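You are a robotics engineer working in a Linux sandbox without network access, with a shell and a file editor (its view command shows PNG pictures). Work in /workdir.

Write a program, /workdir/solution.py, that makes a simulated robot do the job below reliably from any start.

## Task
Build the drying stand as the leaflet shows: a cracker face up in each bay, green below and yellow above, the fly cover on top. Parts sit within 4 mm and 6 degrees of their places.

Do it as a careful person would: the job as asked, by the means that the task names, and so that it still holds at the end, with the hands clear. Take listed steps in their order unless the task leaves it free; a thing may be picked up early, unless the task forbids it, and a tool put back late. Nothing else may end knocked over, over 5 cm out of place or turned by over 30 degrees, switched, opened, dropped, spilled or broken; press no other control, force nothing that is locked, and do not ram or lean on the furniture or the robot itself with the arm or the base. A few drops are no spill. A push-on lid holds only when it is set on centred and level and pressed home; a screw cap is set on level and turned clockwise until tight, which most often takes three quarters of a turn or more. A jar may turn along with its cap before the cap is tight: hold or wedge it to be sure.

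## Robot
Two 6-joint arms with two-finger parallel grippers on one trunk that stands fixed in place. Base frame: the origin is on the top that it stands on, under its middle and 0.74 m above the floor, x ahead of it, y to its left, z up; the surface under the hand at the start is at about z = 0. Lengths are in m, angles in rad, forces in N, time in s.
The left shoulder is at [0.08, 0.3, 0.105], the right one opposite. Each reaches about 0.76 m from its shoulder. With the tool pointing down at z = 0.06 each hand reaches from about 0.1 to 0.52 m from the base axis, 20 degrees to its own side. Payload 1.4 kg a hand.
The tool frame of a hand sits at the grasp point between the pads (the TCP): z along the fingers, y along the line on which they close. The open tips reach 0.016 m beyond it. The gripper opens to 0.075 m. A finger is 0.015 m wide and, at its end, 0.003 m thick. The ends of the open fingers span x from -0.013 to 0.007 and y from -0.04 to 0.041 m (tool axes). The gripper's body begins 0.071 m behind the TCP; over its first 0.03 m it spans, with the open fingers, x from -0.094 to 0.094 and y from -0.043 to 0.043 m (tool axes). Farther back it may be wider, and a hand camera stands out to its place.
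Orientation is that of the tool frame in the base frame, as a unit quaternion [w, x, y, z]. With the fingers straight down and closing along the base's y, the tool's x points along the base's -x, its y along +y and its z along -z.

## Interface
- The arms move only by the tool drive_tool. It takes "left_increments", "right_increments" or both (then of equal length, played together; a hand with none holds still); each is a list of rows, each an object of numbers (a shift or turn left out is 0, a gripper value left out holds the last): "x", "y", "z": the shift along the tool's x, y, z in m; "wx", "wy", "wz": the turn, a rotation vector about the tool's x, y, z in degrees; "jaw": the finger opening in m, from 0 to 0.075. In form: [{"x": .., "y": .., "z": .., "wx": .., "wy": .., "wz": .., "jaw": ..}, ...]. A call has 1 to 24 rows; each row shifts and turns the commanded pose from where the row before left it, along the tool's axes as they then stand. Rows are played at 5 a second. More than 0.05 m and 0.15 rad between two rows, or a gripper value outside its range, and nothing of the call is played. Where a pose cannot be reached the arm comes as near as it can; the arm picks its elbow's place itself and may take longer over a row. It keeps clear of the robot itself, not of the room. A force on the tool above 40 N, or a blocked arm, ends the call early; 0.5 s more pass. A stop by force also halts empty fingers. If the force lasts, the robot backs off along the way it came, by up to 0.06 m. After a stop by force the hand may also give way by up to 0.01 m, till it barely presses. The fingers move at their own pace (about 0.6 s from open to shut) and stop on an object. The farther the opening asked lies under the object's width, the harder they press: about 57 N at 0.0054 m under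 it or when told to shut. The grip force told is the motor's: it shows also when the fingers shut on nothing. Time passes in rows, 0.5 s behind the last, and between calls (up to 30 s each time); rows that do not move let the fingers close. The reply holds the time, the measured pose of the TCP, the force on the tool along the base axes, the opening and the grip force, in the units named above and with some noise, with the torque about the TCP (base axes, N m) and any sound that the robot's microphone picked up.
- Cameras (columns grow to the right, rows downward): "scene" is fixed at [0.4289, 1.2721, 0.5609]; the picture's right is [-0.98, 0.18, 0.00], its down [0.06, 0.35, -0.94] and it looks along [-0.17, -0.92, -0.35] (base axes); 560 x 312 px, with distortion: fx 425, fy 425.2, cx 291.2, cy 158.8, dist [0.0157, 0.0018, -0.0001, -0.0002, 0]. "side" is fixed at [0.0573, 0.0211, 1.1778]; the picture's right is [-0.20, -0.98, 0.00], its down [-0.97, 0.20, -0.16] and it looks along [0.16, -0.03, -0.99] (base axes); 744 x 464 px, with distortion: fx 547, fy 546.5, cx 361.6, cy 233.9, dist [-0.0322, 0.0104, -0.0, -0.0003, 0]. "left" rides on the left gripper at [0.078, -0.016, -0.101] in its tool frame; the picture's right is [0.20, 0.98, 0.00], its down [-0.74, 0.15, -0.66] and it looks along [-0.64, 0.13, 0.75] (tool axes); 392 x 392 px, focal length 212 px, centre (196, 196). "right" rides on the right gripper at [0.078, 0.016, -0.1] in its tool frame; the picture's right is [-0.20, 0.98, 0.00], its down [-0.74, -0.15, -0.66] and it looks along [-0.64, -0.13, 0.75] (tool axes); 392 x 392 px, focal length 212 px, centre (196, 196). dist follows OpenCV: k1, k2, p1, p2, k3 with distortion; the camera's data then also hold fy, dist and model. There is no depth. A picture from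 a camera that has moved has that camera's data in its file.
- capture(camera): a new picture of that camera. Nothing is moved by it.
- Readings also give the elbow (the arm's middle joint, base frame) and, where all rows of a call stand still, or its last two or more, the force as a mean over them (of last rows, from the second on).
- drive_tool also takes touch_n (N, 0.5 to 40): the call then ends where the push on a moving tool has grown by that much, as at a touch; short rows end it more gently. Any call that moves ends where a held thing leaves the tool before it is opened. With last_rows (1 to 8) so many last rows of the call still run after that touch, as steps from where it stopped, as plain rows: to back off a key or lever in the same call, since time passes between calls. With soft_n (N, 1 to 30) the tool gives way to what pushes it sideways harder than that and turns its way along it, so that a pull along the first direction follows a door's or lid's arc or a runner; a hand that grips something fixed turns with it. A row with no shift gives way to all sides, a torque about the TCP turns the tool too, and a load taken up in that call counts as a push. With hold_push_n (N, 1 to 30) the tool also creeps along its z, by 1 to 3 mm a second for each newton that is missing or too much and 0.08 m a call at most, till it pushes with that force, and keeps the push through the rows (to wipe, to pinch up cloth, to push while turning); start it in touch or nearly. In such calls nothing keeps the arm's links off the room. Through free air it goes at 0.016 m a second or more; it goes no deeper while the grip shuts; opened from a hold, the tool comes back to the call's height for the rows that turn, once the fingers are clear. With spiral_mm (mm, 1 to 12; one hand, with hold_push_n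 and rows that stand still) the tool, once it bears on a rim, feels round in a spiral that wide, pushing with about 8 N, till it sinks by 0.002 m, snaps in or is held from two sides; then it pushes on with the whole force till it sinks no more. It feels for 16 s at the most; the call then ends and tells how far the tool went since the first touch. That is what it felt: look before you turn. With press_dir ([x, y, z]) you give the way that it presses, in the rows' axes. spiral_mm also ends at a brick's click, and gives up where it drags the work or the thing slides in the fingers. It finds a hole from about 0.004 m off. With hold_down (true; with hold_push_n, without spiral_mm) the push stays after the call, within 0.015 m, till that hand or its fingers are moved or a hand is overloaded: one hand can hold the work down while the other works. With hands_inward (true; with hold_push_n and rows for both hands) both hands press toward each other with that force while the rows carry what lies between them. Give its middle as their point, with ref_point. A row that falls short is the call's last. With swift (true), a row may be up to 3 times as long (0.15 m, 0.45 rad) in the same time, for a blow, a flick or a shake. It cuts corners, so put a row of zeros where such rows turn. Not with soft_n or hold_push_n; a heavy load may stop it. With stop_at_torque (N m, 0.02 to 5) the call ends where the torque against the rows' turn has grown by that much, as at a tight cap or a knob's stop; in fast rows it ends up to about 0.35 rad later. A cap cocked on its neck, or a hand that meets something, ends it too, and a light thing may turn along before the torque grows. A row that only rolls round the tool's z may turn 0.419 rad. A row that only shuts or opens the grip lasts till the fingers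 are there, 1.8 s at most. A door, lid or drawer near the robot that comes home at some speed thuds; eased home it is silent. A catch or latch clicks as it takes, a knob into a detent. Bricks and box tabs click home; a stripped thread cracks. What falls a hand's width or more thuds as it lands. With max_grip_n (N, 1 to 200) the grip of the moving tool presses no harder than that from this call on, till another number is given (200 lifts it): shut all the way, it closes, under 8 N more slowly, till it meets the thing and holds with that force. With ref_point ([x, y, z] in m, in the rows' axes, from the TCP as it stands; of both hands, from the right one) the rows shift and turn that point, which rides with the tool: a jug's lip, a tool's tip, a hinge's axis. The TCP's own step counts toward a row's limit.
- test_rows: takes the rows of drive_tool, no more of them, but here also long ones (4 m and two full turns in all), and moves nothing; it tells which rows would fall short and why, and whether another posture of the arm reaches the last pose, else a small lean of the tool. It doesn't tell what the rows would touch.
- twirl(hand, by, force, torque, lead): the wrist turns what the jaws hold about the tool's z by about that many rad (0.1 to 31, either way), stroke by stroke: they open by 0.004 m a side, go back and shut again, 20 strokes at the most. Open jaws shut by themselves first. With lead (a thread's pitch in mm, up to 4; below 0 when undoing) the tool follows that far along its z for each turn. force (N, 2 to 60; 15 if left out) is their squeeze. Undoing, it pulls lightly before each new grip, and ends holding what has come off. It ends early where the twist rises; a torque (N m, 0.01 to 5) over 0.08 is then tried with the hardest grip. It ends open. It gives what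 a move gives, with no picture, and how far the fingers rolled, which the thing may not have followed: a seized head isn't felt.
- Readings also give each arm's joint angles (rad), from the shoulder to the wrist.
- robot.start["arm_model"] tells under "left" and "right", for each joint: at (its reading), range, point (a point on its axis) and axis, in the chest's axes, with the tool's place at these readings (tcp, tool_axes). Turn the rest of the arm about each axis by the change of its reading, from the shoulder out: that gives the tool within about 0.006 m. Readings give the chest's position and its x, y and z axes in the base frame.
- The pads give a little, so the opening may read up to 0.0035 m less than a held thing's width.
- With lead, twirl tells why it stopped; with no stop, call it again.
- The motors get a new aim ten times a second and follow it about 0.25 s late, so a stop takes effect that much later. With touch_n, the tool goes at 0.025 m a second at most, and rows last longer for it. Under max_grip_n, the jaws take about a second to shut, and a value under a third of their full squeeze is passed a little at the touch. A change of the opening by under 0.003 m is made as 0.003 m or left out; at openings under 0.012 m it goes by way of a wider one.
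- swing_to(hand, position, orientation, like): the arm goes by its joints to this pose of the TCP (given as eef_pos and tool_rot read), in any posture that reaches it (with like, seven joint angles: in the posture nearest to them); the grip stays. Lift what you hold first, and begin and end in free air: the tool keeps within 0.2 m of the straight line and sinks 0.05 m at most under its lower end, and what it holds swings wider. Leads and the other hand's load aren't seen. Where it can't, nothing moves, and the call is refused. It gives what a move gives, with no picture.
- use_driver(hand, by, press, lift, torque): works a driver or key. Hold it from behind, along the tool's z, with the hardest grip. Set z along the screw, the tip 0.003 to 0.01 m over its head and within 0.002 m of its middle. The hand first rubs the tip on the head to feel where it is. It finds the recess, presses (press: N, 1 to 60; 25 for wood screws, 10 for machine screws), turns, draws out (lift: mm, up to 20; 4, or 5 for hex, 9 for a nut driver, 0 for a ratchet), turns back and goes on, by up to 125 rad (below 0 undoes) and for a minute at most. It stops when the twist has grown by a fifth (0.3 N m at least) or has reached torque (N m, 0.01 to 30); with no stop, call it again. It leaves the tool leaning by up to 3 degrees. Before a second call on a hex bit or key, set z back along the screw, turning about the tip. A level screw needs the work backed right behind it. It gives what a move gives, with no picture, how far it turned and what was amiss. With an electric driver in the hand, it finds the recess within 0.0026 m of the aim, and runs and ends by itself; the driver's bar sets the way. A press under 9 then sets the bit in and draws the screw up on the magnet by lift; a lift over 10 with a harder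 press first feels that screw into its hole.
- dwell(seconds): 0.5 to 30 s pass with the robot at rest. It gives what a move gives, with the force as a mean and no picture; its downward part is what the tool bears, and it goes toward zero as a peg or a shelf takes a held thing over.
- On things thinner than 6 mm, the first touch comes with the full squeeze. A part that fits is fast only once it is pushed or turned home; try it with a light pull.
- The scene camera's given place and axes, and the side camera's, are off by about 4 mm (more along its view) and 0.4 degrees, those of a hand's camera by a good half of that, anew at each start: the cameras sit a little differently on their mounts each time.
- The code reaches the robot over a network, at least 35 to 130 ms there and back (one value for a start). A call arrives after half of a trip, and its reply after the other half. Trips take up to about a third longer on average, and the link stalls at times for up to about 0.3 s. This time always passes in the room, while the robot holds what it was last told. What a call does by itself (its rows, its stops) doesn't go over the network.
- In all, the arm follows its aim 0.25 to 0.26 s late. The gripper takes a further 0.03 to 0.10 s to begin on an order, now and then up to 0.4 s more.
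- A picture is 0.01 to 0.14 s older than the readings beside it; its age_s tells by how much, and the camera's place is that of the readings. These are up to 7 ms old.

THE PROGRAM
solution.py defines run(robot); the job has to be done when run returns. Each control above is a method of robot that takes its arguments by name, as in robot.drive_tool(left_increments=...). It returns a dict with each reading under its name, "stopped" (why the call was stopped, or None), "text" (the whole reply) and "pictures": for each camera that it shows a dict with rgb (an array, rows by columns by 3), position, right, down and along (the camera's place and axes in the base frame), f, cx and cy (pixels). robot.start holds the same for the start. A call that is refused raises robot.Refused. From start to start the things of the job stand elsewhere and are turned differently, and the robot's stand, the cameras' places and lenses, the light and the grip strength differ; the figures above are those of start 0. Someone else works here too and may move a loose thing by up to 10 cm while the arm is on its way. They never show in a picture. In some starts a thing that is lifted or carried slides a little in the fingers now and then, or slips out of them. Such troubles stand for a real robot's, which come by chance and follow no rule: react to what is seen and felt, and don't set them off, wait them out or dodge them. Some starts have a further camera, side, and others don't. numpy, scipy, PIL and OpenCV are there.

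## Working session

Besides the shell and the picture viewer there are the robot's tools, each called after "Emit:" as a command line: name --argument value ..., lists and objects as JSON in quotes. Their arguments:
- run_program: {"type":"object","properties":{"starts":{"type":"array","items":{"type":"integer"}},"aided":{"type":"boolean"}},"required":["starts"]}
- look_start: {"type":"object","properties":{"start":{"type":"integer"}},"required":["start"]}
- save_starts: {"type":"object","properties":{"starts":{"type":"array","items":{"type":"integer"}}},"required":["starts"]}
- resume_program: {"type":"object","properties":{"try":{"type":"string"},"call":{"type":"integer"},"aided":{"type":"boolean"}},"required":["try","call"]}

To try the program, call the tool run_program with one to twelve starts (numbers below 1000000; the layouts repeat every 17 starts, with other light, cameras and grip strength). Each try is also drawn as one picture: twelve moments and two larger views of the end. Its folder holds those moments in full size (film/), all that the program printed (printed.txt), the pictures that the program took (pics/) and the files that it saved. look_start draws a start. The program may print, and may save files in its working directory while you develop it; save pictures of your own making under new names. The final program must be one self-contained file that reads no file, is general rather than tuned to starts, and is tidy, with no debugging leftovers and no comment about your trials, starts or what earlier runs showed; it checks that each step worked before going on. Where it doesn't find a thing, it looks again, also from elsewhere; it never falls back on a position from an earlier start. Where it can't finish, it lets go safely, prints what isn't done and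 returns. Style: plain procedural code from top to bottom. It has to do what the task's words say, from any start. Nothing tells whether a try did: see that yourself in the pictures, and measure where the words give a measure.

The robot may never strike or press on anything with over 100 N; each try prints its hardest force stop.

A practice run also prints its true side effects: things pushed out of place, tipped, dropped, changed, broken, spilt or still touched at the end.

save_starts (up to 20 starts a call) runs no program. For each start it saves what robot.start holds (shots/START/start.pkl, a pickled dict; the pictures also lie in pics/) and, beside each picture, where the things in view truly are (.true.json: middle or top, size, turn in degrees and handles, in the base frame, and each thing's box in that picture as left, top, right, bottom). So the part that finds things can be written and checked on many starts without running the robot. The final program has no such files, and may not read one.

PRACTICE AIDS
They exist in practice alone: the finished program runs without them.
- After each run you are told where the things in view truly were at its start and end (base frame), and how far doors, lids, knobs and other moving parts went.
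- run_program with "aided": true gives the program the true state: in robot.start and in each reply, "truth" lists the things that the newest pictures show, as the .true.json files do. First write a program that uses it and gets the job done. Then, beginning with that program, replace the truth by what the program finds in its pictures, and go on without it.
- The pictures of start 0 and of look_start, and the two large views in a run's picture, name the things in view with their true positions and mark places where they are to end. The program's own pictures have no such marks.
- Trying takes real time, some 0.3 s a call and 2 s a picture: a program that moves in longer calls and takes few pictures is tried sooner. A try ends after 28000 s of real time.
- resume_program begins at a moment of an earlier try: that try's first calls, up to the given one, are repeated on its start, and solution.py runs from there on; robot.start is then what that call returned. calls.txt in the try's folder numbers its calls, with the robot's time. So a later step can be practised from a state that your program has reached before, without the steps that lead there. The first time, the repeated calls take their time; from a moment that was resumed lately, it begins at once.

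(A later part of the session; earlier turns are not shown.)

```bash
cd /workdir && cat src/b_vision.py
```

```text
# ---------------------------------------------------------------------------------- seeing

# How far the true outline may stray from the modelled one (mm), and how much of it must be matched.
ROUGHNESS = {"green": 1.5, "yellow": 1.5}
LEAST_SHARE = {"green": 0.45, "yellow": 0.45, "cover": 0.5, "board": 0.5}


def develop(picture):
    """A picture's light values, and a map for each colour of how well the pixels agree with it."""
    rgb = picture["rgb"].astype(np.float32)
    soft = cv2.GaussianBlur(rgb, (0, 0), 0.8) + 4
    u, v = np.log(soft[..., 0] / soft[..., 1]), np.log(soft[..., 2] / soft[..., 1])
    grey = (np.hypot(u, v) < 0.25) & (soft[..., 1] > 45)
    if grey.sum() > 1000:
        u, v = u - np.median(u[grey]), v - np.median(v[grey])
    hue, saturation = np.degrees(np.arctan2(v, u)), np.hypot(u, v)
    maps = np.zeros((HOLE + 1,) + u.shape, np.float32)
    for colour, (first, last, weakest, strongest) in HUES.items():
        maps[colour] = (ramp(hue, first - 4, first + 4) * ramp(hue, last + 4, last - 4)
                        * ramp(saturation, 0.6 * weakest, 1.3 * weakest)
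                        * ramp(saturation, 1.2 * strongest, 0.9 * strongest))
    maps[WHITE] = maps[PALE] = 5 * np.log(soft.min(2))
    maps[HOLE] = -2.5 * np.log(soft.sum(2))
    return dict(light=cv2.GaussianBlur(255 * (rgb / 255) ** 1.8, (0, 0), 0.6), maps=maps, f=picture["f"],
                centre=np.array([picture["cx"], picture["cy"]]) - 0.5)


def pixels(view, points):
    """Where points in the camera's frame show in the picture."""
    return points[..., :2] / np.maximum(points[..., 2:], 1e-3) * view["f"] + view["centre"]


def inside(view, px, border=4):
    return (np.abs(px - view["centre"]) < view["centre"] - border).all(-1)


def rays(view, px):
    directions = np.column_stack([(px - view["centre"]) / view["f"], np.ones(len(px))])
    return directions / norm(directions)[:, None]


def sample(image, px):
    px = px.astype(np.float32)
    return cv2.remap(image, px[..., 0], px[..., 1], cv2.INTER_LINEAR, borderMode=cv2.BORDER_REPLICATE)


def agreement(view, colours, px):
    """For each row of pixels, how well they agree with that row's colour."""
    values = np.zeros(px.shape[:-1], np.float32)
    for colour in np.unique(colours):
        values[colours == colour] = sample(view["maps"][colour], px[colours == colour])
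    return values


def first_hits(camera, directions, names):
    """Casts rays from the camera; gives the number, colour and distance of the first piece that each meets."""
    count = len(directions)
    piece_hit, colour_hit, depth, number = np.zeros(count, int), np.full(count, PLAIN), np.full(count, 9.0), 0
    for name in names:
        M = inverse(where(name)) @ camera
        eye, along = M[:3, 3], directions @ M[:3, :3].T
        for piece in SHAPES[kind_of(name)]:
            number += 1
            to_middle, faces = piece["middle"] - eye, piece["faces"]
            miss = to_middle @ to_middle - np.maximum(along @ to_middle, 0) ** 2
            near = np.flatnonzero(miss < piece["half"] @ piece["half"])
            if len(near):
                slant = along[near] @ faces[:, :3].T + 1e-12
                cross = -(faces[:, :3] @ eye + faces[:, 3]) / slant
                enter, leave = np.where(slant < 0, cross, -9).max(1), np.where(slant > 0, cross, 9).min(1)
                hit = (0 < enter) & (enter < leave) & (enter < depth[near])
                piece_hit[near[hit]], colour_hit[near[hit]], depth[near[hit]] = number, piece["colour"], enter[hit]
    return piece_hit, colour_hit, depth


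def robot_depth(camera, directions, balls):
    """How far each ray from the camera gets before it meets the robot."""
    centres, radii = moved(inverse(camera), balls[:, :3]), 1.2 * balls[:, 3] + 1.5 * MM
    ahead = (centres[:, Z] > 0) & (norm(centres) > radii + 0.015)
    centres, radii = centres[ahead].astype(np.float32), radii[ahead].astype(np.float32)
    along = directions.astype(np.float32) @ centres.T
    return np.where((centres ** 2).sum(1) - along ** 2 < radii ** 2, along - radii, 9).min(1, initial=9)


def robot_balls():
    return np.concatenate([balls_of(hand, arms[hand]["q"], arms[hand]["jaw"])[0] for hand in HANDS])


def in_sight():
    """The parts that may show in a picture."""
    return [name for name in parts if kind_of(name) not in ("camera", "table", "wall", "unexplored", "haze")]


def outlines(view, names):
    """Points along the visible outlines of the named parts, as the belief has them."""
    camera, shown, rows, number = where(view["camera"]), in_sight(), [np.zeros((0, 12))], 0
    for name in shown:
        M = inverse(camera) @ where(name)
        eye = inverse(M)[:, 3]
        for piece in SHAPES[kind_of(name)]:
            number += 1
            if name not in names:
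                continue
            edges = piece["edges"]
            edges = edges[(edges[:, 6:10] @ eye > 0) != (edges[:, 10:] @ eye > 0)]
            seen = moved(M, edges[:, :3])
            px = pixels(view, seen)
            along = pixels(view, moved(M, edges[:, :3] + edges[:, 3:6])) - px
            length = norm(along) + 1e-9
            normal = along[:, ::-1] * [1, -1] / length[:, None]
            inward = pixels(view, seen + 0.02 * (moved(M, piece["middle"]) - seen)) - px
            normal *= -np.sign((normal * inward).sum(1))[:, None]
            tags = np.full((len(edges), 3), (names.index(name), number, piece["colour"]))
            block = np.column_stack([edges[:, :3], px, normal, np.minimum(length, 4) / 4, norm(seen), tags])
            rows.append(block[(seen[:, Z] > 0.02) & inside(view, px) & (norm(seen) < 0.7)])
    rows = np.concatenate(rows)
    px, normal, (part, piece, colour) = rows[:, 3:5], rows[:, 5:7], rows[:, 9:].astype(int).T
    directions = rays(view, np.concatenate([px - 0.7 * normal, px + 0.7 * normal, px + 3 * normal]))
    pieces, colours, _ = (a.reshape(3, -1) for a in first_hits(camera, directions, shown))
    clear = robot_depth(camera, directions, robot_balls()).reshape(3, -1) > rows[:, 8] + 10 * MM
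    keep = (pieces[0] == piece) & (colours[1:] != colour).all(0) & clear.all(0)
    rough = np.array([ROUGHNESS.get(kind_of(name), 0.15) for name in names])[part] * MM * view["f"] / rows[:, 8]
    edges = dict(point=rows[:, :3], px=px, normal=normal, weight=rows[:, 7], rough=rough, part=part,
                 inner=colour, outer=colours[1])
    return {key: value[keep] for key, value in edges.items()}


def match(view, edges, reach):
    """Seeks each outline point's edge across the outline; gives its offset in pixels and how sure it is."""
    steps = np.arange(-np.ceil(reach.max()) - 3, np.ceil(reach.max()) + 3.1, 0.5)
    line = edges["px"][:, None] + steps[:, None] * edges["normal"][:, None]
    light = sample(view["light"], line)
    inner, outer = agreement(view, edges["inner"], line), agreement(view, edges["outer"], line)
    outer[edges["outer"] >= WHITE] = 0
    ends = np.maximum(inner[:, 2:-10], inner[:, 3:-9]) - inner[:, 10:-2]
    begins = np.maximum(outer[:, 10:-2], outer[:, 9:-3]) - outer[:, 2:-10]
    fitting = np.clip(np.maximum(ends, 0.7 * begins), 0, 1)
    step = norm(light[:, 7:-5] - light[:, 5:-7])
    contrast = step / (light[:, 6:-6].mean(2) + 12)
    fitting[:, 1:-1] *= (step[:, 1:-1] >= step[:, :-2]) & (step[:, 1:-1] > step[:, 2:])
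    away = steps[6:-6] / reach[:, None]
    score = fitting * np.sqrt(np.minimum(contrast, 0.4)) * np.exp(-0.5 * away ** 2) * (np.abs(away) <= 1)
    i, j = np.arange(len(score)), score[:, 1:-1].argmax(1) + 1
    before, peak, after = step[i, j - 1], step[i, j], step[i, j + 1]
    offset = steps[6 + j] + 0.25 * np.clip((before - after) / np.minimum(before - 2 * peak + after, -1e-9), -1, 1)
    return offset + 0.15, fitting[i, j] * ramp(contrast[i, j], 0.04, 0.2) * (score[i, j] > 0)


def common_shift(view, edges, chosen, reach):
    """The shift in the picture that best lays the chosen outline points on their colours."""
    steps = np.arange(-reach, reach + 0.1, 2)
    shifts = np.stack(np.meshgrid(steps, steps), -1).reshape(-1, 2)
    chosen = chosen[::1 + len(chosen) // 400]
    px, normal, colour = edges["px"][chosen, None] + shifts, edges["normal"][chosen, None], edges["inner"][chosen]
    score = sum(edges["weight"][chosen] @ np.clip(agreement(view, colour, px - gap * normal)
                                                  - agreement(view, colour, px + gap * normal), -0.3, 1)
                for gap in (1.5, 4))
    return shifts[(score * (1 - 0.2 * norm(shifts) / reach)).argmax()]


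def project_edges(view, edges, names):
    """The outline points' pixels now, and how they move across the outline with the filter's state."""
    camera, camera_slope = pose_and_slope(view["camera"])
    px, slope = np.zeros_like(edges["px"]), np.zeros((len(edges["px"]), len(belief["x"])))
    for index in np.unique(edges["part"]):
        own = edges["part"] == index
        T, part_slope = pose_and_slope(names[index])
        points, normal = moved(T, edges["point"][own]), edges["normal"][own]
        seen = moved(inverse(camera), points)
        across = np.column_stack([normal, -(normal * seen[:, :2]).sum(1) / seen[:, Z]]) * view["f"] / seen[:, 2:]
        across = across @ camera[:3, :3].T
        px[own] = pixels(view, seen)
        slope[own] = np.column_stack([across, np.cross(points, across)]) @ (part_slope - camera_slope)
    return px, slope


def fit(view, names):
    """Updates the belief from one picture; gives for each part its length of outline and the share that matched."""
    before, P = belief["x"].copy(), belief["P"]
    reach_limit, verdict = 32.0, {}
    for stage in range(7):
        edges = outlines(view, names)
        if edges["weight"].sum() < 5:
            belief["x"] = before
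            return {}
        px, slope = project_edges(view, edges, names)
        used = np.flatnonzero(np.abs(slope).max(0) > 1e-9)
        slope, prior = slope[:, used], P[np.ix_(used, used)]
        reach = np.clip(3 * np.sqrt(((slope @ prior) * slope).sum(1)), 2.5, reach_limit)
        vague = np.flatnonzero(reach > 12) if stage == 0 else []
        if len(vague) > 20:
            reach_limit = 24.0
            offset, sure = np.zeros(len(px)), np.zeros(len(px))
            offset[vague] = edges["normal"][vague] @ common_shift(view, edges, vague, reach.max())
            sure[vague] = 1
        else:
            reach_limit = min(reach.max(), 16)
            offset, sure = match(view, edges, np.minimum(reach + edges["rough"], 16))
        target = px + offset[:, None] * edges["normal"]
        last = reach_limit <= 2.5 and stage > 0
        for _ in range(3):
            px, slope = project_edges(view, edges, names)
            error, slope = ((target - px) * edges["normal"]).sum(1), slope[:, used]
            scale = np.hypot(0.25 * np.minimum(reach, reach_limit), 1.5 * edges["rough"])
            weight = sure * edges["weight"] / (1 + (error / scale) ** 2) / (1.0 + scale ** 2)
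            information = slope.T @ (weight[:, None] * slope)
            pull = slope.T @ (weight * error) + information @ (belief["x"] - before)[used]
            gain = P[:, used] @ np.linalg.inv(np.eye(len(used)) + information @ prior)
            belief["x"] = before + gain @ pull
        if last:
            break
        reach_limit = max(2.5, 0.55 * reach_limit)
    P = P - gain @ information @ P[used]
    belief["P"] = (P + P.T) / 2
    matched = edges["weight"] * (sure > 0.3) * (np.abs(error) < np.hypot(1.3, 1.2 * edges["rough"]))
    for index in np.unique(edges["part"]):
        length = edges["weight"][edges["part"] == index].sum()
        verdict[names[index]] = (length, matched[edges["part"] == index].sum() / length)
    return verdict


def absorb(view, names):
    """Learns from one picture, leaving out parts that are not where they were thought; gives those that are."""
    now = dict(arms)
    arms.update(view["arms"])
    for hand in HANDS:
        if session["posture", hand] != arms[hand]["posture"]:
            believe(hand + " play", np.array([0.06, 0.04, 0.04, 0.06, 0.09, 0.07]) * DEG)
            loosen(hand + " joints", np.full(6, 0.01 * DEG))
            session["posture", hand] = arms[hand]["posture"]
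    before = dict(x=belief["x"].copy(), P=belief["P"].copy())
    verdict = view["verdict"] = fit(view, names)
    absent = [name for name, (length, share) in verdict.items() if share < LEAST_SHARE.get(kind_of(name), 0.6)]
    if absent:
        belief.update(before)
        fit(view, [name for name in names if name not in absent])
    shown = [name for name, (length, share) in verdict.items() if length > 10]
    for name in shown:
        parts[name]["missed"] = parts[name]["missed"] + 1 if name in absent else 0
    view["pose"] = where(view["camera"])
    view["balls"] = robot_balls()
    arms.update(now)
    return [name for name in shown if name not in absent]


def seen_at(views, colours, points):
    """The mean agreement of the points (rows by columns by 3) with the colours, and in how many views they show."""
    total, count = np.zeros(points.shape[:2], np.float32), np.zeros(points.shape[:2], np.float32)
    for view in views:
        side = np.arange(0, 2 * view["centre"][0] + 2, 4)
        grid = np.stack(np.meshgrid(side, side), -1)
        free = robot_depth(view["pose"], rays(view, grid.reshape(-1, 2)), view["balls"]) > 1
        free = cv2.erode(free.reshape(grid.shape[:2]).astype(np.float32), np.ones((3, 3)))
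        seen = moved(inverse(view["pose"]), points)
        px = pixels(view, seen)
        steep = ramp((view["pose"][Z, 3] - points[..., Z]) / norm(seen), 0.3, 0.75)
        weight = sample(free, px / 4) * inside(view, px, 2) * (seen[..., Z] > 0.03) * steep
        values = sum(view["maps"][colour] for colour in colours)
        if colours == [WHITE]:
            values = values - np.median(values[:len(values) // 2])
        total += weight * sample(values, px)
        count += weight
    return total / np.maximum(count, 1e-3), count


def rectangle(x, y, count=12):
    """Points and outward directions around a rectangle with these half sizes (mm)."""
    long_sides = [(x * s, y * side, 0, side) for s in np.linspace(-0.9, 0.9, count) for side in (-1, 1)]
    return long_sides + [(x * side, y * s, side, 0) for s in np.linspace(-0.6, 0.6, 6) for side in (-1, 1)]


def circle(radius):
    return [(radius * np.cos(a), radius * np.sin(a), np.cos(a), np.sin(a)) for a in np.arange(16) * np.pi / 8]


def negative(outline):
    return [(x, y, -nx, -ny) for x, y, nx, ny in outline]


# How a thing looks from above: the height of its outline (mm), the turns to try (degrees), and outlines with
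# the colours that they enclose.
PLANS = {
    "base": (28, range(0, 180, 4), [([WOOD, BAMBOO, PURPLE, RED], rectangle(146, 58)), ([WOOD], rectangle(146, 58))]),
    "holder": (18, range(0, 180, 4), [([WOOD, BAMBOO], rectangle(110, 18))]),
    "purple": (12, range(0, 180, 4), [([PURPLE, BAMBOO], rectangle(146, 46)), ([PURPLE], rectangle(146, 38))]),
    "red": (12, range(0, 180, 4), [([RED, BAMBOO], rectangle(146, 46)), ([RED], rectangle(146, 38))]),
    "cover": (24, range(0, 180, 4), [([WHITE], rectangle(112, 46))]),
    "board": (8, range(0, 180, 4), [([WHITE], rectangle(122.5, 82.5))]),
    "green": (9, [0], [([GREEN], circle(26) + negative(circle(10))), ([PURPLE], circle(10))]),
    "yellow": (9, [0], [([YELLOW], circle(26) + negative(circle(10))), ([PURPLE], circle(10))]),
    "leaflet": (45, [0], [([RED], [(24, y + 10 * side, 0, side) for y in (-25, -177) for side in (-1, 1)]
                          + [(24, y + 10 * side, 0, side) for y in (-25, -177) for side in (-1, 1)])]),
}


def candidates(plan, views, floor=0.0, count=4):
    """The likeliest poses of a thing that stands at the height `floor`, with their scores from 0 to 1."""
    height, turns, features = plan
    cell, gap, pad = 4 * MM, 7 * MM, 50
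    xs, ys = np.arange(-0.05, 0.72, cell), np.arange(-0.85, 0.68, cell)
    points = np.stack(np.meshgrid(xs, ys, [floor + height * MM], indexing="ij"), -1)[:, :, 0]
    maps = []
    for colours, _ in features:
        values, views_of_it = seen_at(views, colours, points)
        maps.append(np.pad(np.where(views_of_it > 0.05, values, np.nan), pad, constant_values=np.nan))
    best, best_turn = np.zeros(points.shape[:2], np.float32), np.zeros(points.shape[:2])
    for angle in np.array(turns) * DEG:
        score, R = np.zeros_like(best), turn(Z, angle)[:2, :2]
        for values, (_, outline) in zip(maps, features):
            for x, y, *outward in outline:
                (i, j), (k, m) = [pad + np.rint(R @ (np.array([x, y]) * MM + side * gap * np.array(outward)) / cell)
                                  .astype(int) for side in (-1, 1)]
                step = values[i:i + len(xs), j:j + len(ys)] - values[k:k + len(xs), m:m + len(ys)]
                score += np.fmin(np.fmax(step, 0), 1) / (len(outline) * len(features))
        best_turn[score > best] = angle
        best = np.maximum(best, score)
    best, found = cv2.GaussianBlur(best, (0, 0), 0.7), []
    for _ in range(count):
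        i, j = np.unravel_index(best.argmax(), best.shape)
        found.append((best[i, j], shift(xs[i], ys[j], floor) @ turn(Z, best_turn[i, j])))
        best[norm(points[..., :2] - points[i, j, :2]) < 0.04] = 0
    return found


def find_clutter(views):
    """Points that fill the tall pink, green and blue things beside the work."""
    xs, ys = np.arange(0.1, 0.72, 0.01), np.arange(0.0, 0.8, 0.01)
    filled, found = np.ones((len(xs), len(ys)), bool), [np.array([[9.0, 9.0, 9.0]])]
    for z in np.arange(0.015, 0.13, 0.0125):
        points = np.stack(np.meshgrid(xs, ys, [z], indexing="ij"), -1)[:, :, 0]
        values, count = seen_at(views, [GREEN, PURPLE, BLUE], points)
        filled &= (values > 0.65) & (count > 0.3)
        if z > 0.025:
            solid_enough = cv2.morphologyEx(filled.astype(np.uint8), cv2.MORPH_OPEN, np.ones((3, 3))) > 0
            found += [points[solid_enough], points[solid_enough] + [0, 0, 0.0125]]
    return np.concatenate(found)
```

```bash
cd /workdir && cat src/c_motion.py src/d_find.py
```

```text
# ---------------------------------------------------------------------------------- planning

CLEAR = 16 * MM


def part_balls(name):
    """Small balls along the edges of a part, in its own frame."""
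    points = np.concatenate([piece["edges"][:, :3] for piece in SHAPES[kind_of(name)]])
    _, first = np.unique(np.floor(points / (9 * MM)), axis=0, return_index=True)
    return np.column_stack([points[first], np.full(len(first), 1 * MM)])


def load_balls(name, in_tool):
    balls = part_balls(name)
    return np.column_stack([moved(in_tool, balls[:, :3]), balls[:, 3]])


def surroundings(hand, other_postures=None, **supposed):
    """All that the arm must keep clear of, and what it carries, ready for `gaps`.

    Parts may be supposed to be at other poses, or gone (None), and the other arm in other postures.
    """
    held = [name for name in family(hand)[1:] if kind_of(name) != "camera" and name not in supposed]
    poses = {**{name: where(name) for name in parts if name not in held}, **supposed}
    placed = [(T, piece) for name, T in poses.items() if T is not None
              for piece in SHAPES[kind_of(name)] if piece["colour"] != HOLE]
    into = np.array([inverse(T @ shift(*piece["middle"]))[:3] for T, piece in placed])
    rounding = np.array([piece["rounding"] for _, piece in placed])
    half = np.array([piece["half"] for _, piece in placed]) - np.outer(rounding, (1, 1, 0))
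    other = OTHER[hand]
    return dict(into=into.transpose(2, 1, 0).reshape(4, -1), half=half.T, rounding=rounding,
                load=np.concatenate([load_balls(name, between(hand, name)) for name in held] + [np.zeros((0, 4))]),
                other=np.concatenate([balls_of(other, q, arms[other]["jaw"])[0]
                                      for q in other_postures or [arms[other]["q"]]]))


def distances(balls, around):
    """The distance from the nearest of the balls to each piece around."""
    local = (balls[:, :3] @ around["into"][:3] + around["into"][3]).reshape(len(balls), 3, -1)
    dx, dy, dz = np.maximum(np.abs(local) - around["half"], 0).transpose(1, 0, 2)
    across = np.maximum(np.sqrt(dx ** 2 + dy ** 2) - around["rounding"], 0)
    return (np.sqrt(across ** 2 + dz ** 2) - balls[:, 3:]).min(0)


def gaps(hand, q, jaw, around):
    """The distances from the arm and its load to each thing around, less a margin for all but the fingers."""
    balls, tool = balls_of(hand, q, jaw)
    balls[:ALL_LINKS, 3] += 5 * MM
    balls[-len(PALM_BALLS[hand]):, 3] += 4 * MM
    balls = np.concatenate([balls, np.column_stack([moved(tool, around["load"][:, :3]), around["load"][:, 3]])])
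    centres, radii = balls[:, :3], balls[:, 3:]
    to_other = cdist(centres, around["other"][:, :3]) - radii - around["other"][:, 3]
    to_itself = cdist(centres[ALL_LINKS:], centres[:LONG_LINKS]) - radii[ALL_LINKS:] - radii[:LONG_LINKS, 0]
    to_clutter = session["clutter"].query(centres, distance_upper_bound=0.1)[0] - radii[:, 0] - 8 * MM
    return np.append(distances(balls[FOOT_BALLS:], around),
                     [to_other.min() - 0.015, to_itself.min() + 5 * MM, min(to_clutter[FOOT_BALLS:].min(), 1)])


def sweep(a, b):
    """About how far the hand and its load travel between two sets of joint angles."""
    return norm((a - b) * [0.45, 0.4, 0.35, 0.25, 0.2, 0.15])


def route(hand, goal):
    """Joint angles to pass through so that the arm reaches the goal untouched; None if no way is found."""
    start, jaw, around = arms[hand]["q"], arms[hand]["jaw"], surroundings(hand)
    ends = [(q, gaps(hand, q, jaw, around)) for q in (start, goal)]

    def free(a, b):
        count = int(sweep(a, b) / 0.012) + 2
        for s in session["random"].permutation(count) / (count - 1):
            q = a + s * (b - a)
            need = np.min([np.minimum(CLEAR, gap - 1.5 * MM + 0.1 * sweep(q, end)) for end, gap in ends], axis=0)
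            if (gaps(hand, q, jaw, around) < need).any():
                return False
        return True

    if free(start, goal):
        return [goal]
    share = session["random"].uniform(-0.1, 1.1, (400, 1))
    vias = start + share * (goal - start) + session["random"].normal(size=(400, 6)) * (
        np.linspace(0.05, 0.9, 400)[:, None] * [0.6, 0.7, 0.8, 0.7, 0.5, 0.7])
    vias = np.clip(vias, LOWEST + 0.06, HIGHEST - 0.06)
    from_start, to_goal = [], []
    for via in sorted(vias, key=lambda q: sweep(start, q) + sweep(q, goal)):
        if gaps(hand, via, jaw, around).min() < CLEAR:
            continue
        onward, backward = free(via, goal), free(start, via)
        if onward and backward:
            return [via, goal]
        pairs = [(via, q) for q in to_goal if backward] + [(q, via) for q in from_start if onward]
        for a, b in sorted(pairs, key=lambda pair: sweep(*pair))[:2]:
            if free(a, b):
                return [a, b, goal]
        from_start += [via] * backward
        to_goal += [via] * onward
    return None


def viewpoints(hand, target, distance, elevation, azimuth, subject, other_postures):
    """Joint angles from which the hand's camera has a clear view of the target, the best first."""
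    random, mount, options = session["random"], between("camera " + hand, hand), []
    for wide in np.linspace(0.2, 1.6, 2500):
        off = random.normal(size=5) * wide
        up, far = elevation + 15 * DEG * off[0], distance * np.exp(0.2 * off[1] if off[1] > 0 else 0.1 * off[1])
        side = random.uniform(-np.pi, np.pi) if azimuth is None else azimuth + 35 * DEG * off[2]
        aim = shift(*target) @ turn(Z, side) @ turn(Y, -np.pi / 2 - up) @ shift(z=-far)
        camera = (aim @ turn(Z, random.uniform(-np.pi, np.pi)) @ turn(Y, 28 * DEG * np.tanh(off[3] / 2))
                  @ turn(X, (20 * np.tanh(off[4] / 2) - 14) * DEG))
        q = motor_angles(hand, camera @ mount, 0.08)
        if q is not None:
            off[2] *= azimuth is not None
            options.append((off @ off + 1.5 * sweep(q, arms[hand]["q"]), q, camera))
    around, blockers = surroundings(hand, other_postures), [name for name in in_sight() if name not in subject]
    for _, q, camera in sorted(options, key=lambda option: option[0]):
        if gaps(hand, q, arms[hand]["jaw"], around).min() > 0.02:
            seen = moved(inverse(camera), np.array([target]))
            sight, robot = seen / norm(seen), np.concatenate([around["other"], balls_of(hand, q, arms[hand]["jaw"])[0]])
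            if min(first_hits(camera, sight, blockers)[2][0], robot_depth(camera, sight, robot)[0]) > norm(seen[0]) - 0.025:
                yield q


# ---------------------------------------------------------------------------------- moving

def take_readings(reply):
    for hand in HANDS:
        w, *axis = reply[hand + "_tool_rot"]
        rotation = 2 * np.arctan2(norm(axis), w) * np.array(axis) / norm(axis)
        note_tool(hand, twist([*reply[hand + "_eef_pos"], *rotation]))
        arms[hand].update(jaw=reply[hand + "_gripper_width"], force=np.array(reply[hand + "_ft_force"]))


def note_tool(hand, tool):
    """Records the tool pose as the motors read it. Readings that barely differ count as the same posture."""
    q, arm = joint_angles(FOOT[hand], tool), dict(arms[hand])
    arm["slack"] = np.clip(arm["slack"] - (q[0] - arm["q"][0]), -BACKLASH, BACKLASH)
    arm["posture"] += sweep(q, arm["q"]) > 4 * MM
    arms[hand] = dict(arm, q=q, tool=tool)


def drive(hand, stations, stride=0.04, jaw=None, **options):
    """Drives the motors through the joint angles, from the pose that they read; False if the arm was stopped."""
    q, tools = arms[hand]["q"], [arms[hand]["tool"]]
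    for station in stations:
        count = int(max(sweep(q, station) / stride, np.abs(station - q).sum() / 0.4)) + 1
        while True:
            leg = [link_frames(FOOT[hand], q + (station - q) * (i + 1) / count)[-1] for i in range(count)]
            steps = np.array([untwist(inverse(a) @ b) for a, b in zip(tools[-1:] + leg, leg)])
            if norm(steps[:, :3]).max() < stride and norm(steps[:, 3:]).max() < 3.4 * stride:
                break
            count += 1
        q, tools = station, tools + leg
    rows = [dict(zip(("x", "y", "z", "wx", "wy", "wz"), map(float, untwist(inverse(a) @ b) / [1, 1, 1, DEG, DEG, DEG])))
            for a, b in zip(tools, tools[1:])] + [{}]
    if jaw is not None:
        rows[0]["jaw"] = float(jaw)
    for first in range(0, len(rows), 24):
        reply = session["robot"].drive_tool(**{hand + "_increments": rows[first:first + 24]}, **options)
        take_readings(reply)
        if reply["stopped"]:
            print(f"The {hand} arm was stopped: {reply['stopped']}")
            return False
    return True


def travel(hand, goal, stride=0.04):
    """Moves the arm to the joint angles through free air."""
    way = route(hand, goal)
    return way is not None and all(drive(hand, [q], stride) for q in way)


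def park(hand):
    return sweep(arms[hand]["q"], RESTING) < 0.03 or travel(hand, RESTING)


def capture(hand):
    picture = session["robot"].capture(camera=hand)["pictures"][hand]
    note_tool(hand, camera_pose(picture) @ inverse(parts["camera " + hand]["anchor"]))
    return dict(develop(picture), camera="camera " + hand, arms=dict(arms))


def camera_pose(picture):
    left, _, right = np.linalg.svd(np.column_stack([picture["right"], picture["down"], picture["along"]]))
    T = shift(*picture["position"])
    T[:3, :3] = left @ right
    return T


def go_to_view(hand, target, distance, elevation, azimuth=None, subject=(), other_postures=None):
    """Moves a hand's camera to where it sees the target; the angles are in degrees."""
    side = None if azimuth is None else azimuth * DEG
    for _, q in zip(range(4), viewpoints(hand, target, distance, elevation * DEG, side, subject, other_postures)):
        if travel(hand, q):
            return True
    return False


def begin(robot):
    """Sets up the belief from the first readings."""
    for store in (belief, slots, parts, arms, session):
        store.clear()
    belief.update(x=np.zeros(0), P=np.zeros((0, 0)))
    session.update(robot=robot, random=np.random.default_rng(0), clutter=cKDTree([[9, 9, 9]]))
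    for hand in HANDS:
        arms[hand] = dict(q=np.zeros(6), slack=0.0, posture=0)
        session["posture", hand] = None
        believe(hand + " foot", np.array([8 * MM, 3 * MM, 2 * MM, 0.2 * DEG, 0.25 * DEG, 0]),
                [0, 0, -2.2 * MM, 0, -1 * DEG, 0])
        believe(hand + " joints", np.array([0.4, 0.35, 0.5, 2.2, 1.4, 3]) * DEG, np.array([0, 0.1, 0.5, 0, 0, 0]) * DEG)
        believe(hand + " play", np.zeros(6))
    take_readings(robot.start)
    for hand in HANDS:
        mount = inverse(arms[hand]["tool"]) @ camera_pose(robot.start["pictures"][hand])
        parts["camera " + hand] = dict(on=hand, anchor=mount)
        believe("camera " + hand, spread(1.8, 3, 0.2, 0.2))
    note_part("table", None, shift())
    note_part("trunk", None, shift())
    note_part("unexplored", None, shift())
    note_part("wall 0", None, shift(0.51) @ turn(Y, 20 * DEG))
    note_part("wall 1", None, shift(y=-0.44) @ turn(Z, -np.pi / 2))


# ---------------------------------------------------------------------------------- finding

# Postures from which the hand cameras overlook the top between them.
SURVEY = {
    "left": [(0.7, 0.2, 1.5, 1.4, 0.9, -1.5), (-0.3, 0.1, 1.8, 1.0, 1.0, -1.9), (-0.8, 0.3, 1.3, 0.8, 0.8, -1.9),
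             (-1.4, -0.2, 1.7, 1.4, -0.5, 1.8), (-0.8, -0.5, 2.0, 1.4, -0.9, 1.8), (0.0, -0.3, 1.6, 1.4, -0.3, 1.4),
             (0.5, -0.8, 2.3, 1.4, -0.3, 1.9)],
    "right": [(0.2, 0.3, 1.6, 1.2, 1.2, -1.8), (0.3, -0.1, 1.9, 1.3, 1.2, -1.6), (1.2, -0.1, 1.7, 1.3, 0.7, -1.8),
              (0.2, 0.3, 1.3, 1.4, -0.8, 1.7), (-0.2, -0.3, 1.7, 1.4, -0.1, 1.6), (-0.3, -1.0, 2.2, 1.4, -0.8, 1.9)],
}
CRACKERS = ("green", "yellow")
POSTS = [f"post {i}" for i in range(4)]
LOOSE = ["holder", "purple", "red", "board", "cover"] + [f"{colour} {i}" for colour in CRACKERS for i in range(3)]


def trackable():
    return [name for name in in_sight() if kind_of(name) not in ("leaflet", "trunk")]


def look(hand):
    """Takes a picture and learns from it; its "present" lists the parts that were seen where they belong."""
    view = capture(hand)
    view["present"] = absorb(view, trackable())
    return view


def survey(scatter):
    """Takes pictures all over the top, from postures scattered by so many radians."""
    views = []
    for hand in HANDS:
        for q in SURVEY[hand]:
            q = np.clip(q + scatter * session["random"].normal(size=6), LOWEST + 0.08, HIGHEST - 0.08)
            if gaps(hand, q, arms[hand]["jaw"], surroundings(hand)).min() > CLEAR and travel(hand, q):
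                views.append(look(hand))
        park(hand)
    return views


def resting_pose(pose):
    """How a cracker lies at this spot: on the top, on the board, or propped on the board's edge."""
    spot = shift(*pose[:2, 3])
    if "board" not in parts:
        return spot
    board = where("board")
    local = moved(inverse(board), spot[:3, 3])[:2]
    outward = board[:2, :2] @ (local - np.clip(local, *np.outer((-1, 1), SHAPES["board"][0]["half"][:2])))
    if norm(outward) < 0.5 * MM:
        return spot @ shift(z=BOARD_TOP)
    if norm(outward) > CRACKER_RADIUS + MM:
        return spot
    slope = np.arctan2(BOARD_TOP, CRACKER_RADIUS + norm(outward) - MM)
    return (spot @ shift(z=CRACKER_RADIUS * np.sin(slope)) @ turn(Z, np.arctan2(outward[Y], outward[X]))
            @ turn(Y, slope))


def try_pose(name, pose, sigma, views):
    """Supposes a part to be near this pose, and keeps it there if the pictures bear that out."""
    known, before, known_slots = dict(parts), dict(x=belief["x"].copy(), P=belief["P"].copy()), dict(slots)
    note_part(name, None, pose, sigma)
    if name == "holder" and POSTS[0] not in parts:
        for post, x in zip(POSTS, HOLDER_HOLES):
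            note_part(post, name, pose @ shift(x, 0, HOLDER_FLOOR), spread(0.3, 0, 0.5, 0))
    for view in views:
        absorb(view, family(name))
    lengths, shares = np.reshape([view["verdict"][name] for view in views if name in view["verdict"]], (-1, 2)).T
    least = LEAST_SHARE.get(kind_of(name), 0.7) + 0.08
    if (lengths[shares > least] > 10).sum() >= 2 and lengths @ shares > least * lengths.sum():
        return True
    for store, old in ((parts, known), (belief, before), (slots, known_slots)):
        store.clear()
        store.update(old)
    return False


def look_for(name, views):
    """Finds a loose part in the pictures."""
    kind = kind_of(name)
    twins = [where(other)[:2, 3] for other in parts if kind_of(other) == kind and other != name]
    for score, pose in candidates(PLANS[kind], views, count=8 if kind in CRACKERS else 3):
        if score < 0.3 or any(norm(pose[:2, 3] - twin) < 0.04 for twin in twins):
            continue
        if kind in CRACKERS:
            if try_pose(name, resting_pose(pose), spread(6, 1, 1, 0), views):
                note_part(name, None, resting_pose(where(name)), spread(2, 0.5, 0.5, 0))
                return True
        elif try_pose(name, pose, spread(6, 0, 0, 3), views):
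            return True
    return False


def find_base(views):
    """Finds the base in single pictures; seen from many postures, it also tells the errors of both arms."""
    found = [(*candidates(PLANS["base"], [view], count=1)[0], view) for view in views]
    found.sort(key=lambda entry: -entry[0])
    return any(try_pose("base", pose, spread(30, 0, 0, 8), [view for _, _, view in found[i:] + found[:i]])
               for i, (_, pose, _) in enumerate(found[:3]))


def map_room(views):
    """Replaces the cautious first bounds by what the pictures show around the work."""
    session["clutter"] = cKDTree(find_clutter(views))
    score, leaflet = candidates(PLANS["leaflet"], views, count=1)[0]
    if score > 0.6:
        note_part("leaflet 0", None, leaflet @ turn(Y, -LEAFLET_SLOPE))
        note_part("leaflet 1", None, leaflet @ shift(-0.02, 0.72) @ turn(Y, -LEAFLET_SLOPE))
        note_part("wall 0", None, leaflet @ shift(0.165))
        note_part("unexplored", None, leaflet @ shift(-0.6, 1.72))
    else:
        del parts["unexplored"]


def widen_room():
    """The wall on the right is no nearer than any frame reaches."""
    reach = min(moved(where(name), part_balls(name)[:, :3])[:, Y].min() for name in ("purple", "red"))
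    note_part("wall 1", None, shift(y=min(where("wall 1")[Y, 3], reach - 0.025)) @ turn(Z, -np.pi / 2))


def find_everything():
    """Looks over the top until all parts are found; gives those that are not."""
    views, missing = [], ["base"]
    for scatter in (0, 0.15, 0.25):
        views += survey(scatter)
        if "base" in parts or find_base(views):
            missing = [name for name in LOOSE if name not in parts and not look_for(name, views) and name != "board"]
        if not missing:
            map_room(views)
            widen_room()
            break
    return missing


def search(name):
    """Looks for a part that is not where it was thought to be: first near there, then all over the top."""
    last, views = where(name)[:3, 3] * [1, 1, 0], []
    note_part("haze", None, shift(*last))
    note_part(name, None, shift(z=-1.0))
    for attempt in range(5):
        if attempt < 3:
            for hand in HANDS:
                target = last + session["random"].normal(size=3) * [0.03, 0.03, 0] * attempt
                if go_to_view(hand, target, 0.3, 70, session["random"].uniform(-180, 180), list(parts)):
                    views.append(look(hand))
                park(hand)
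        else:
            views += survey(0.15 * (attempt - 3))
        if look_for(name, views):
            del parts["haze"]
            widen_room()
            return True
    return False
```

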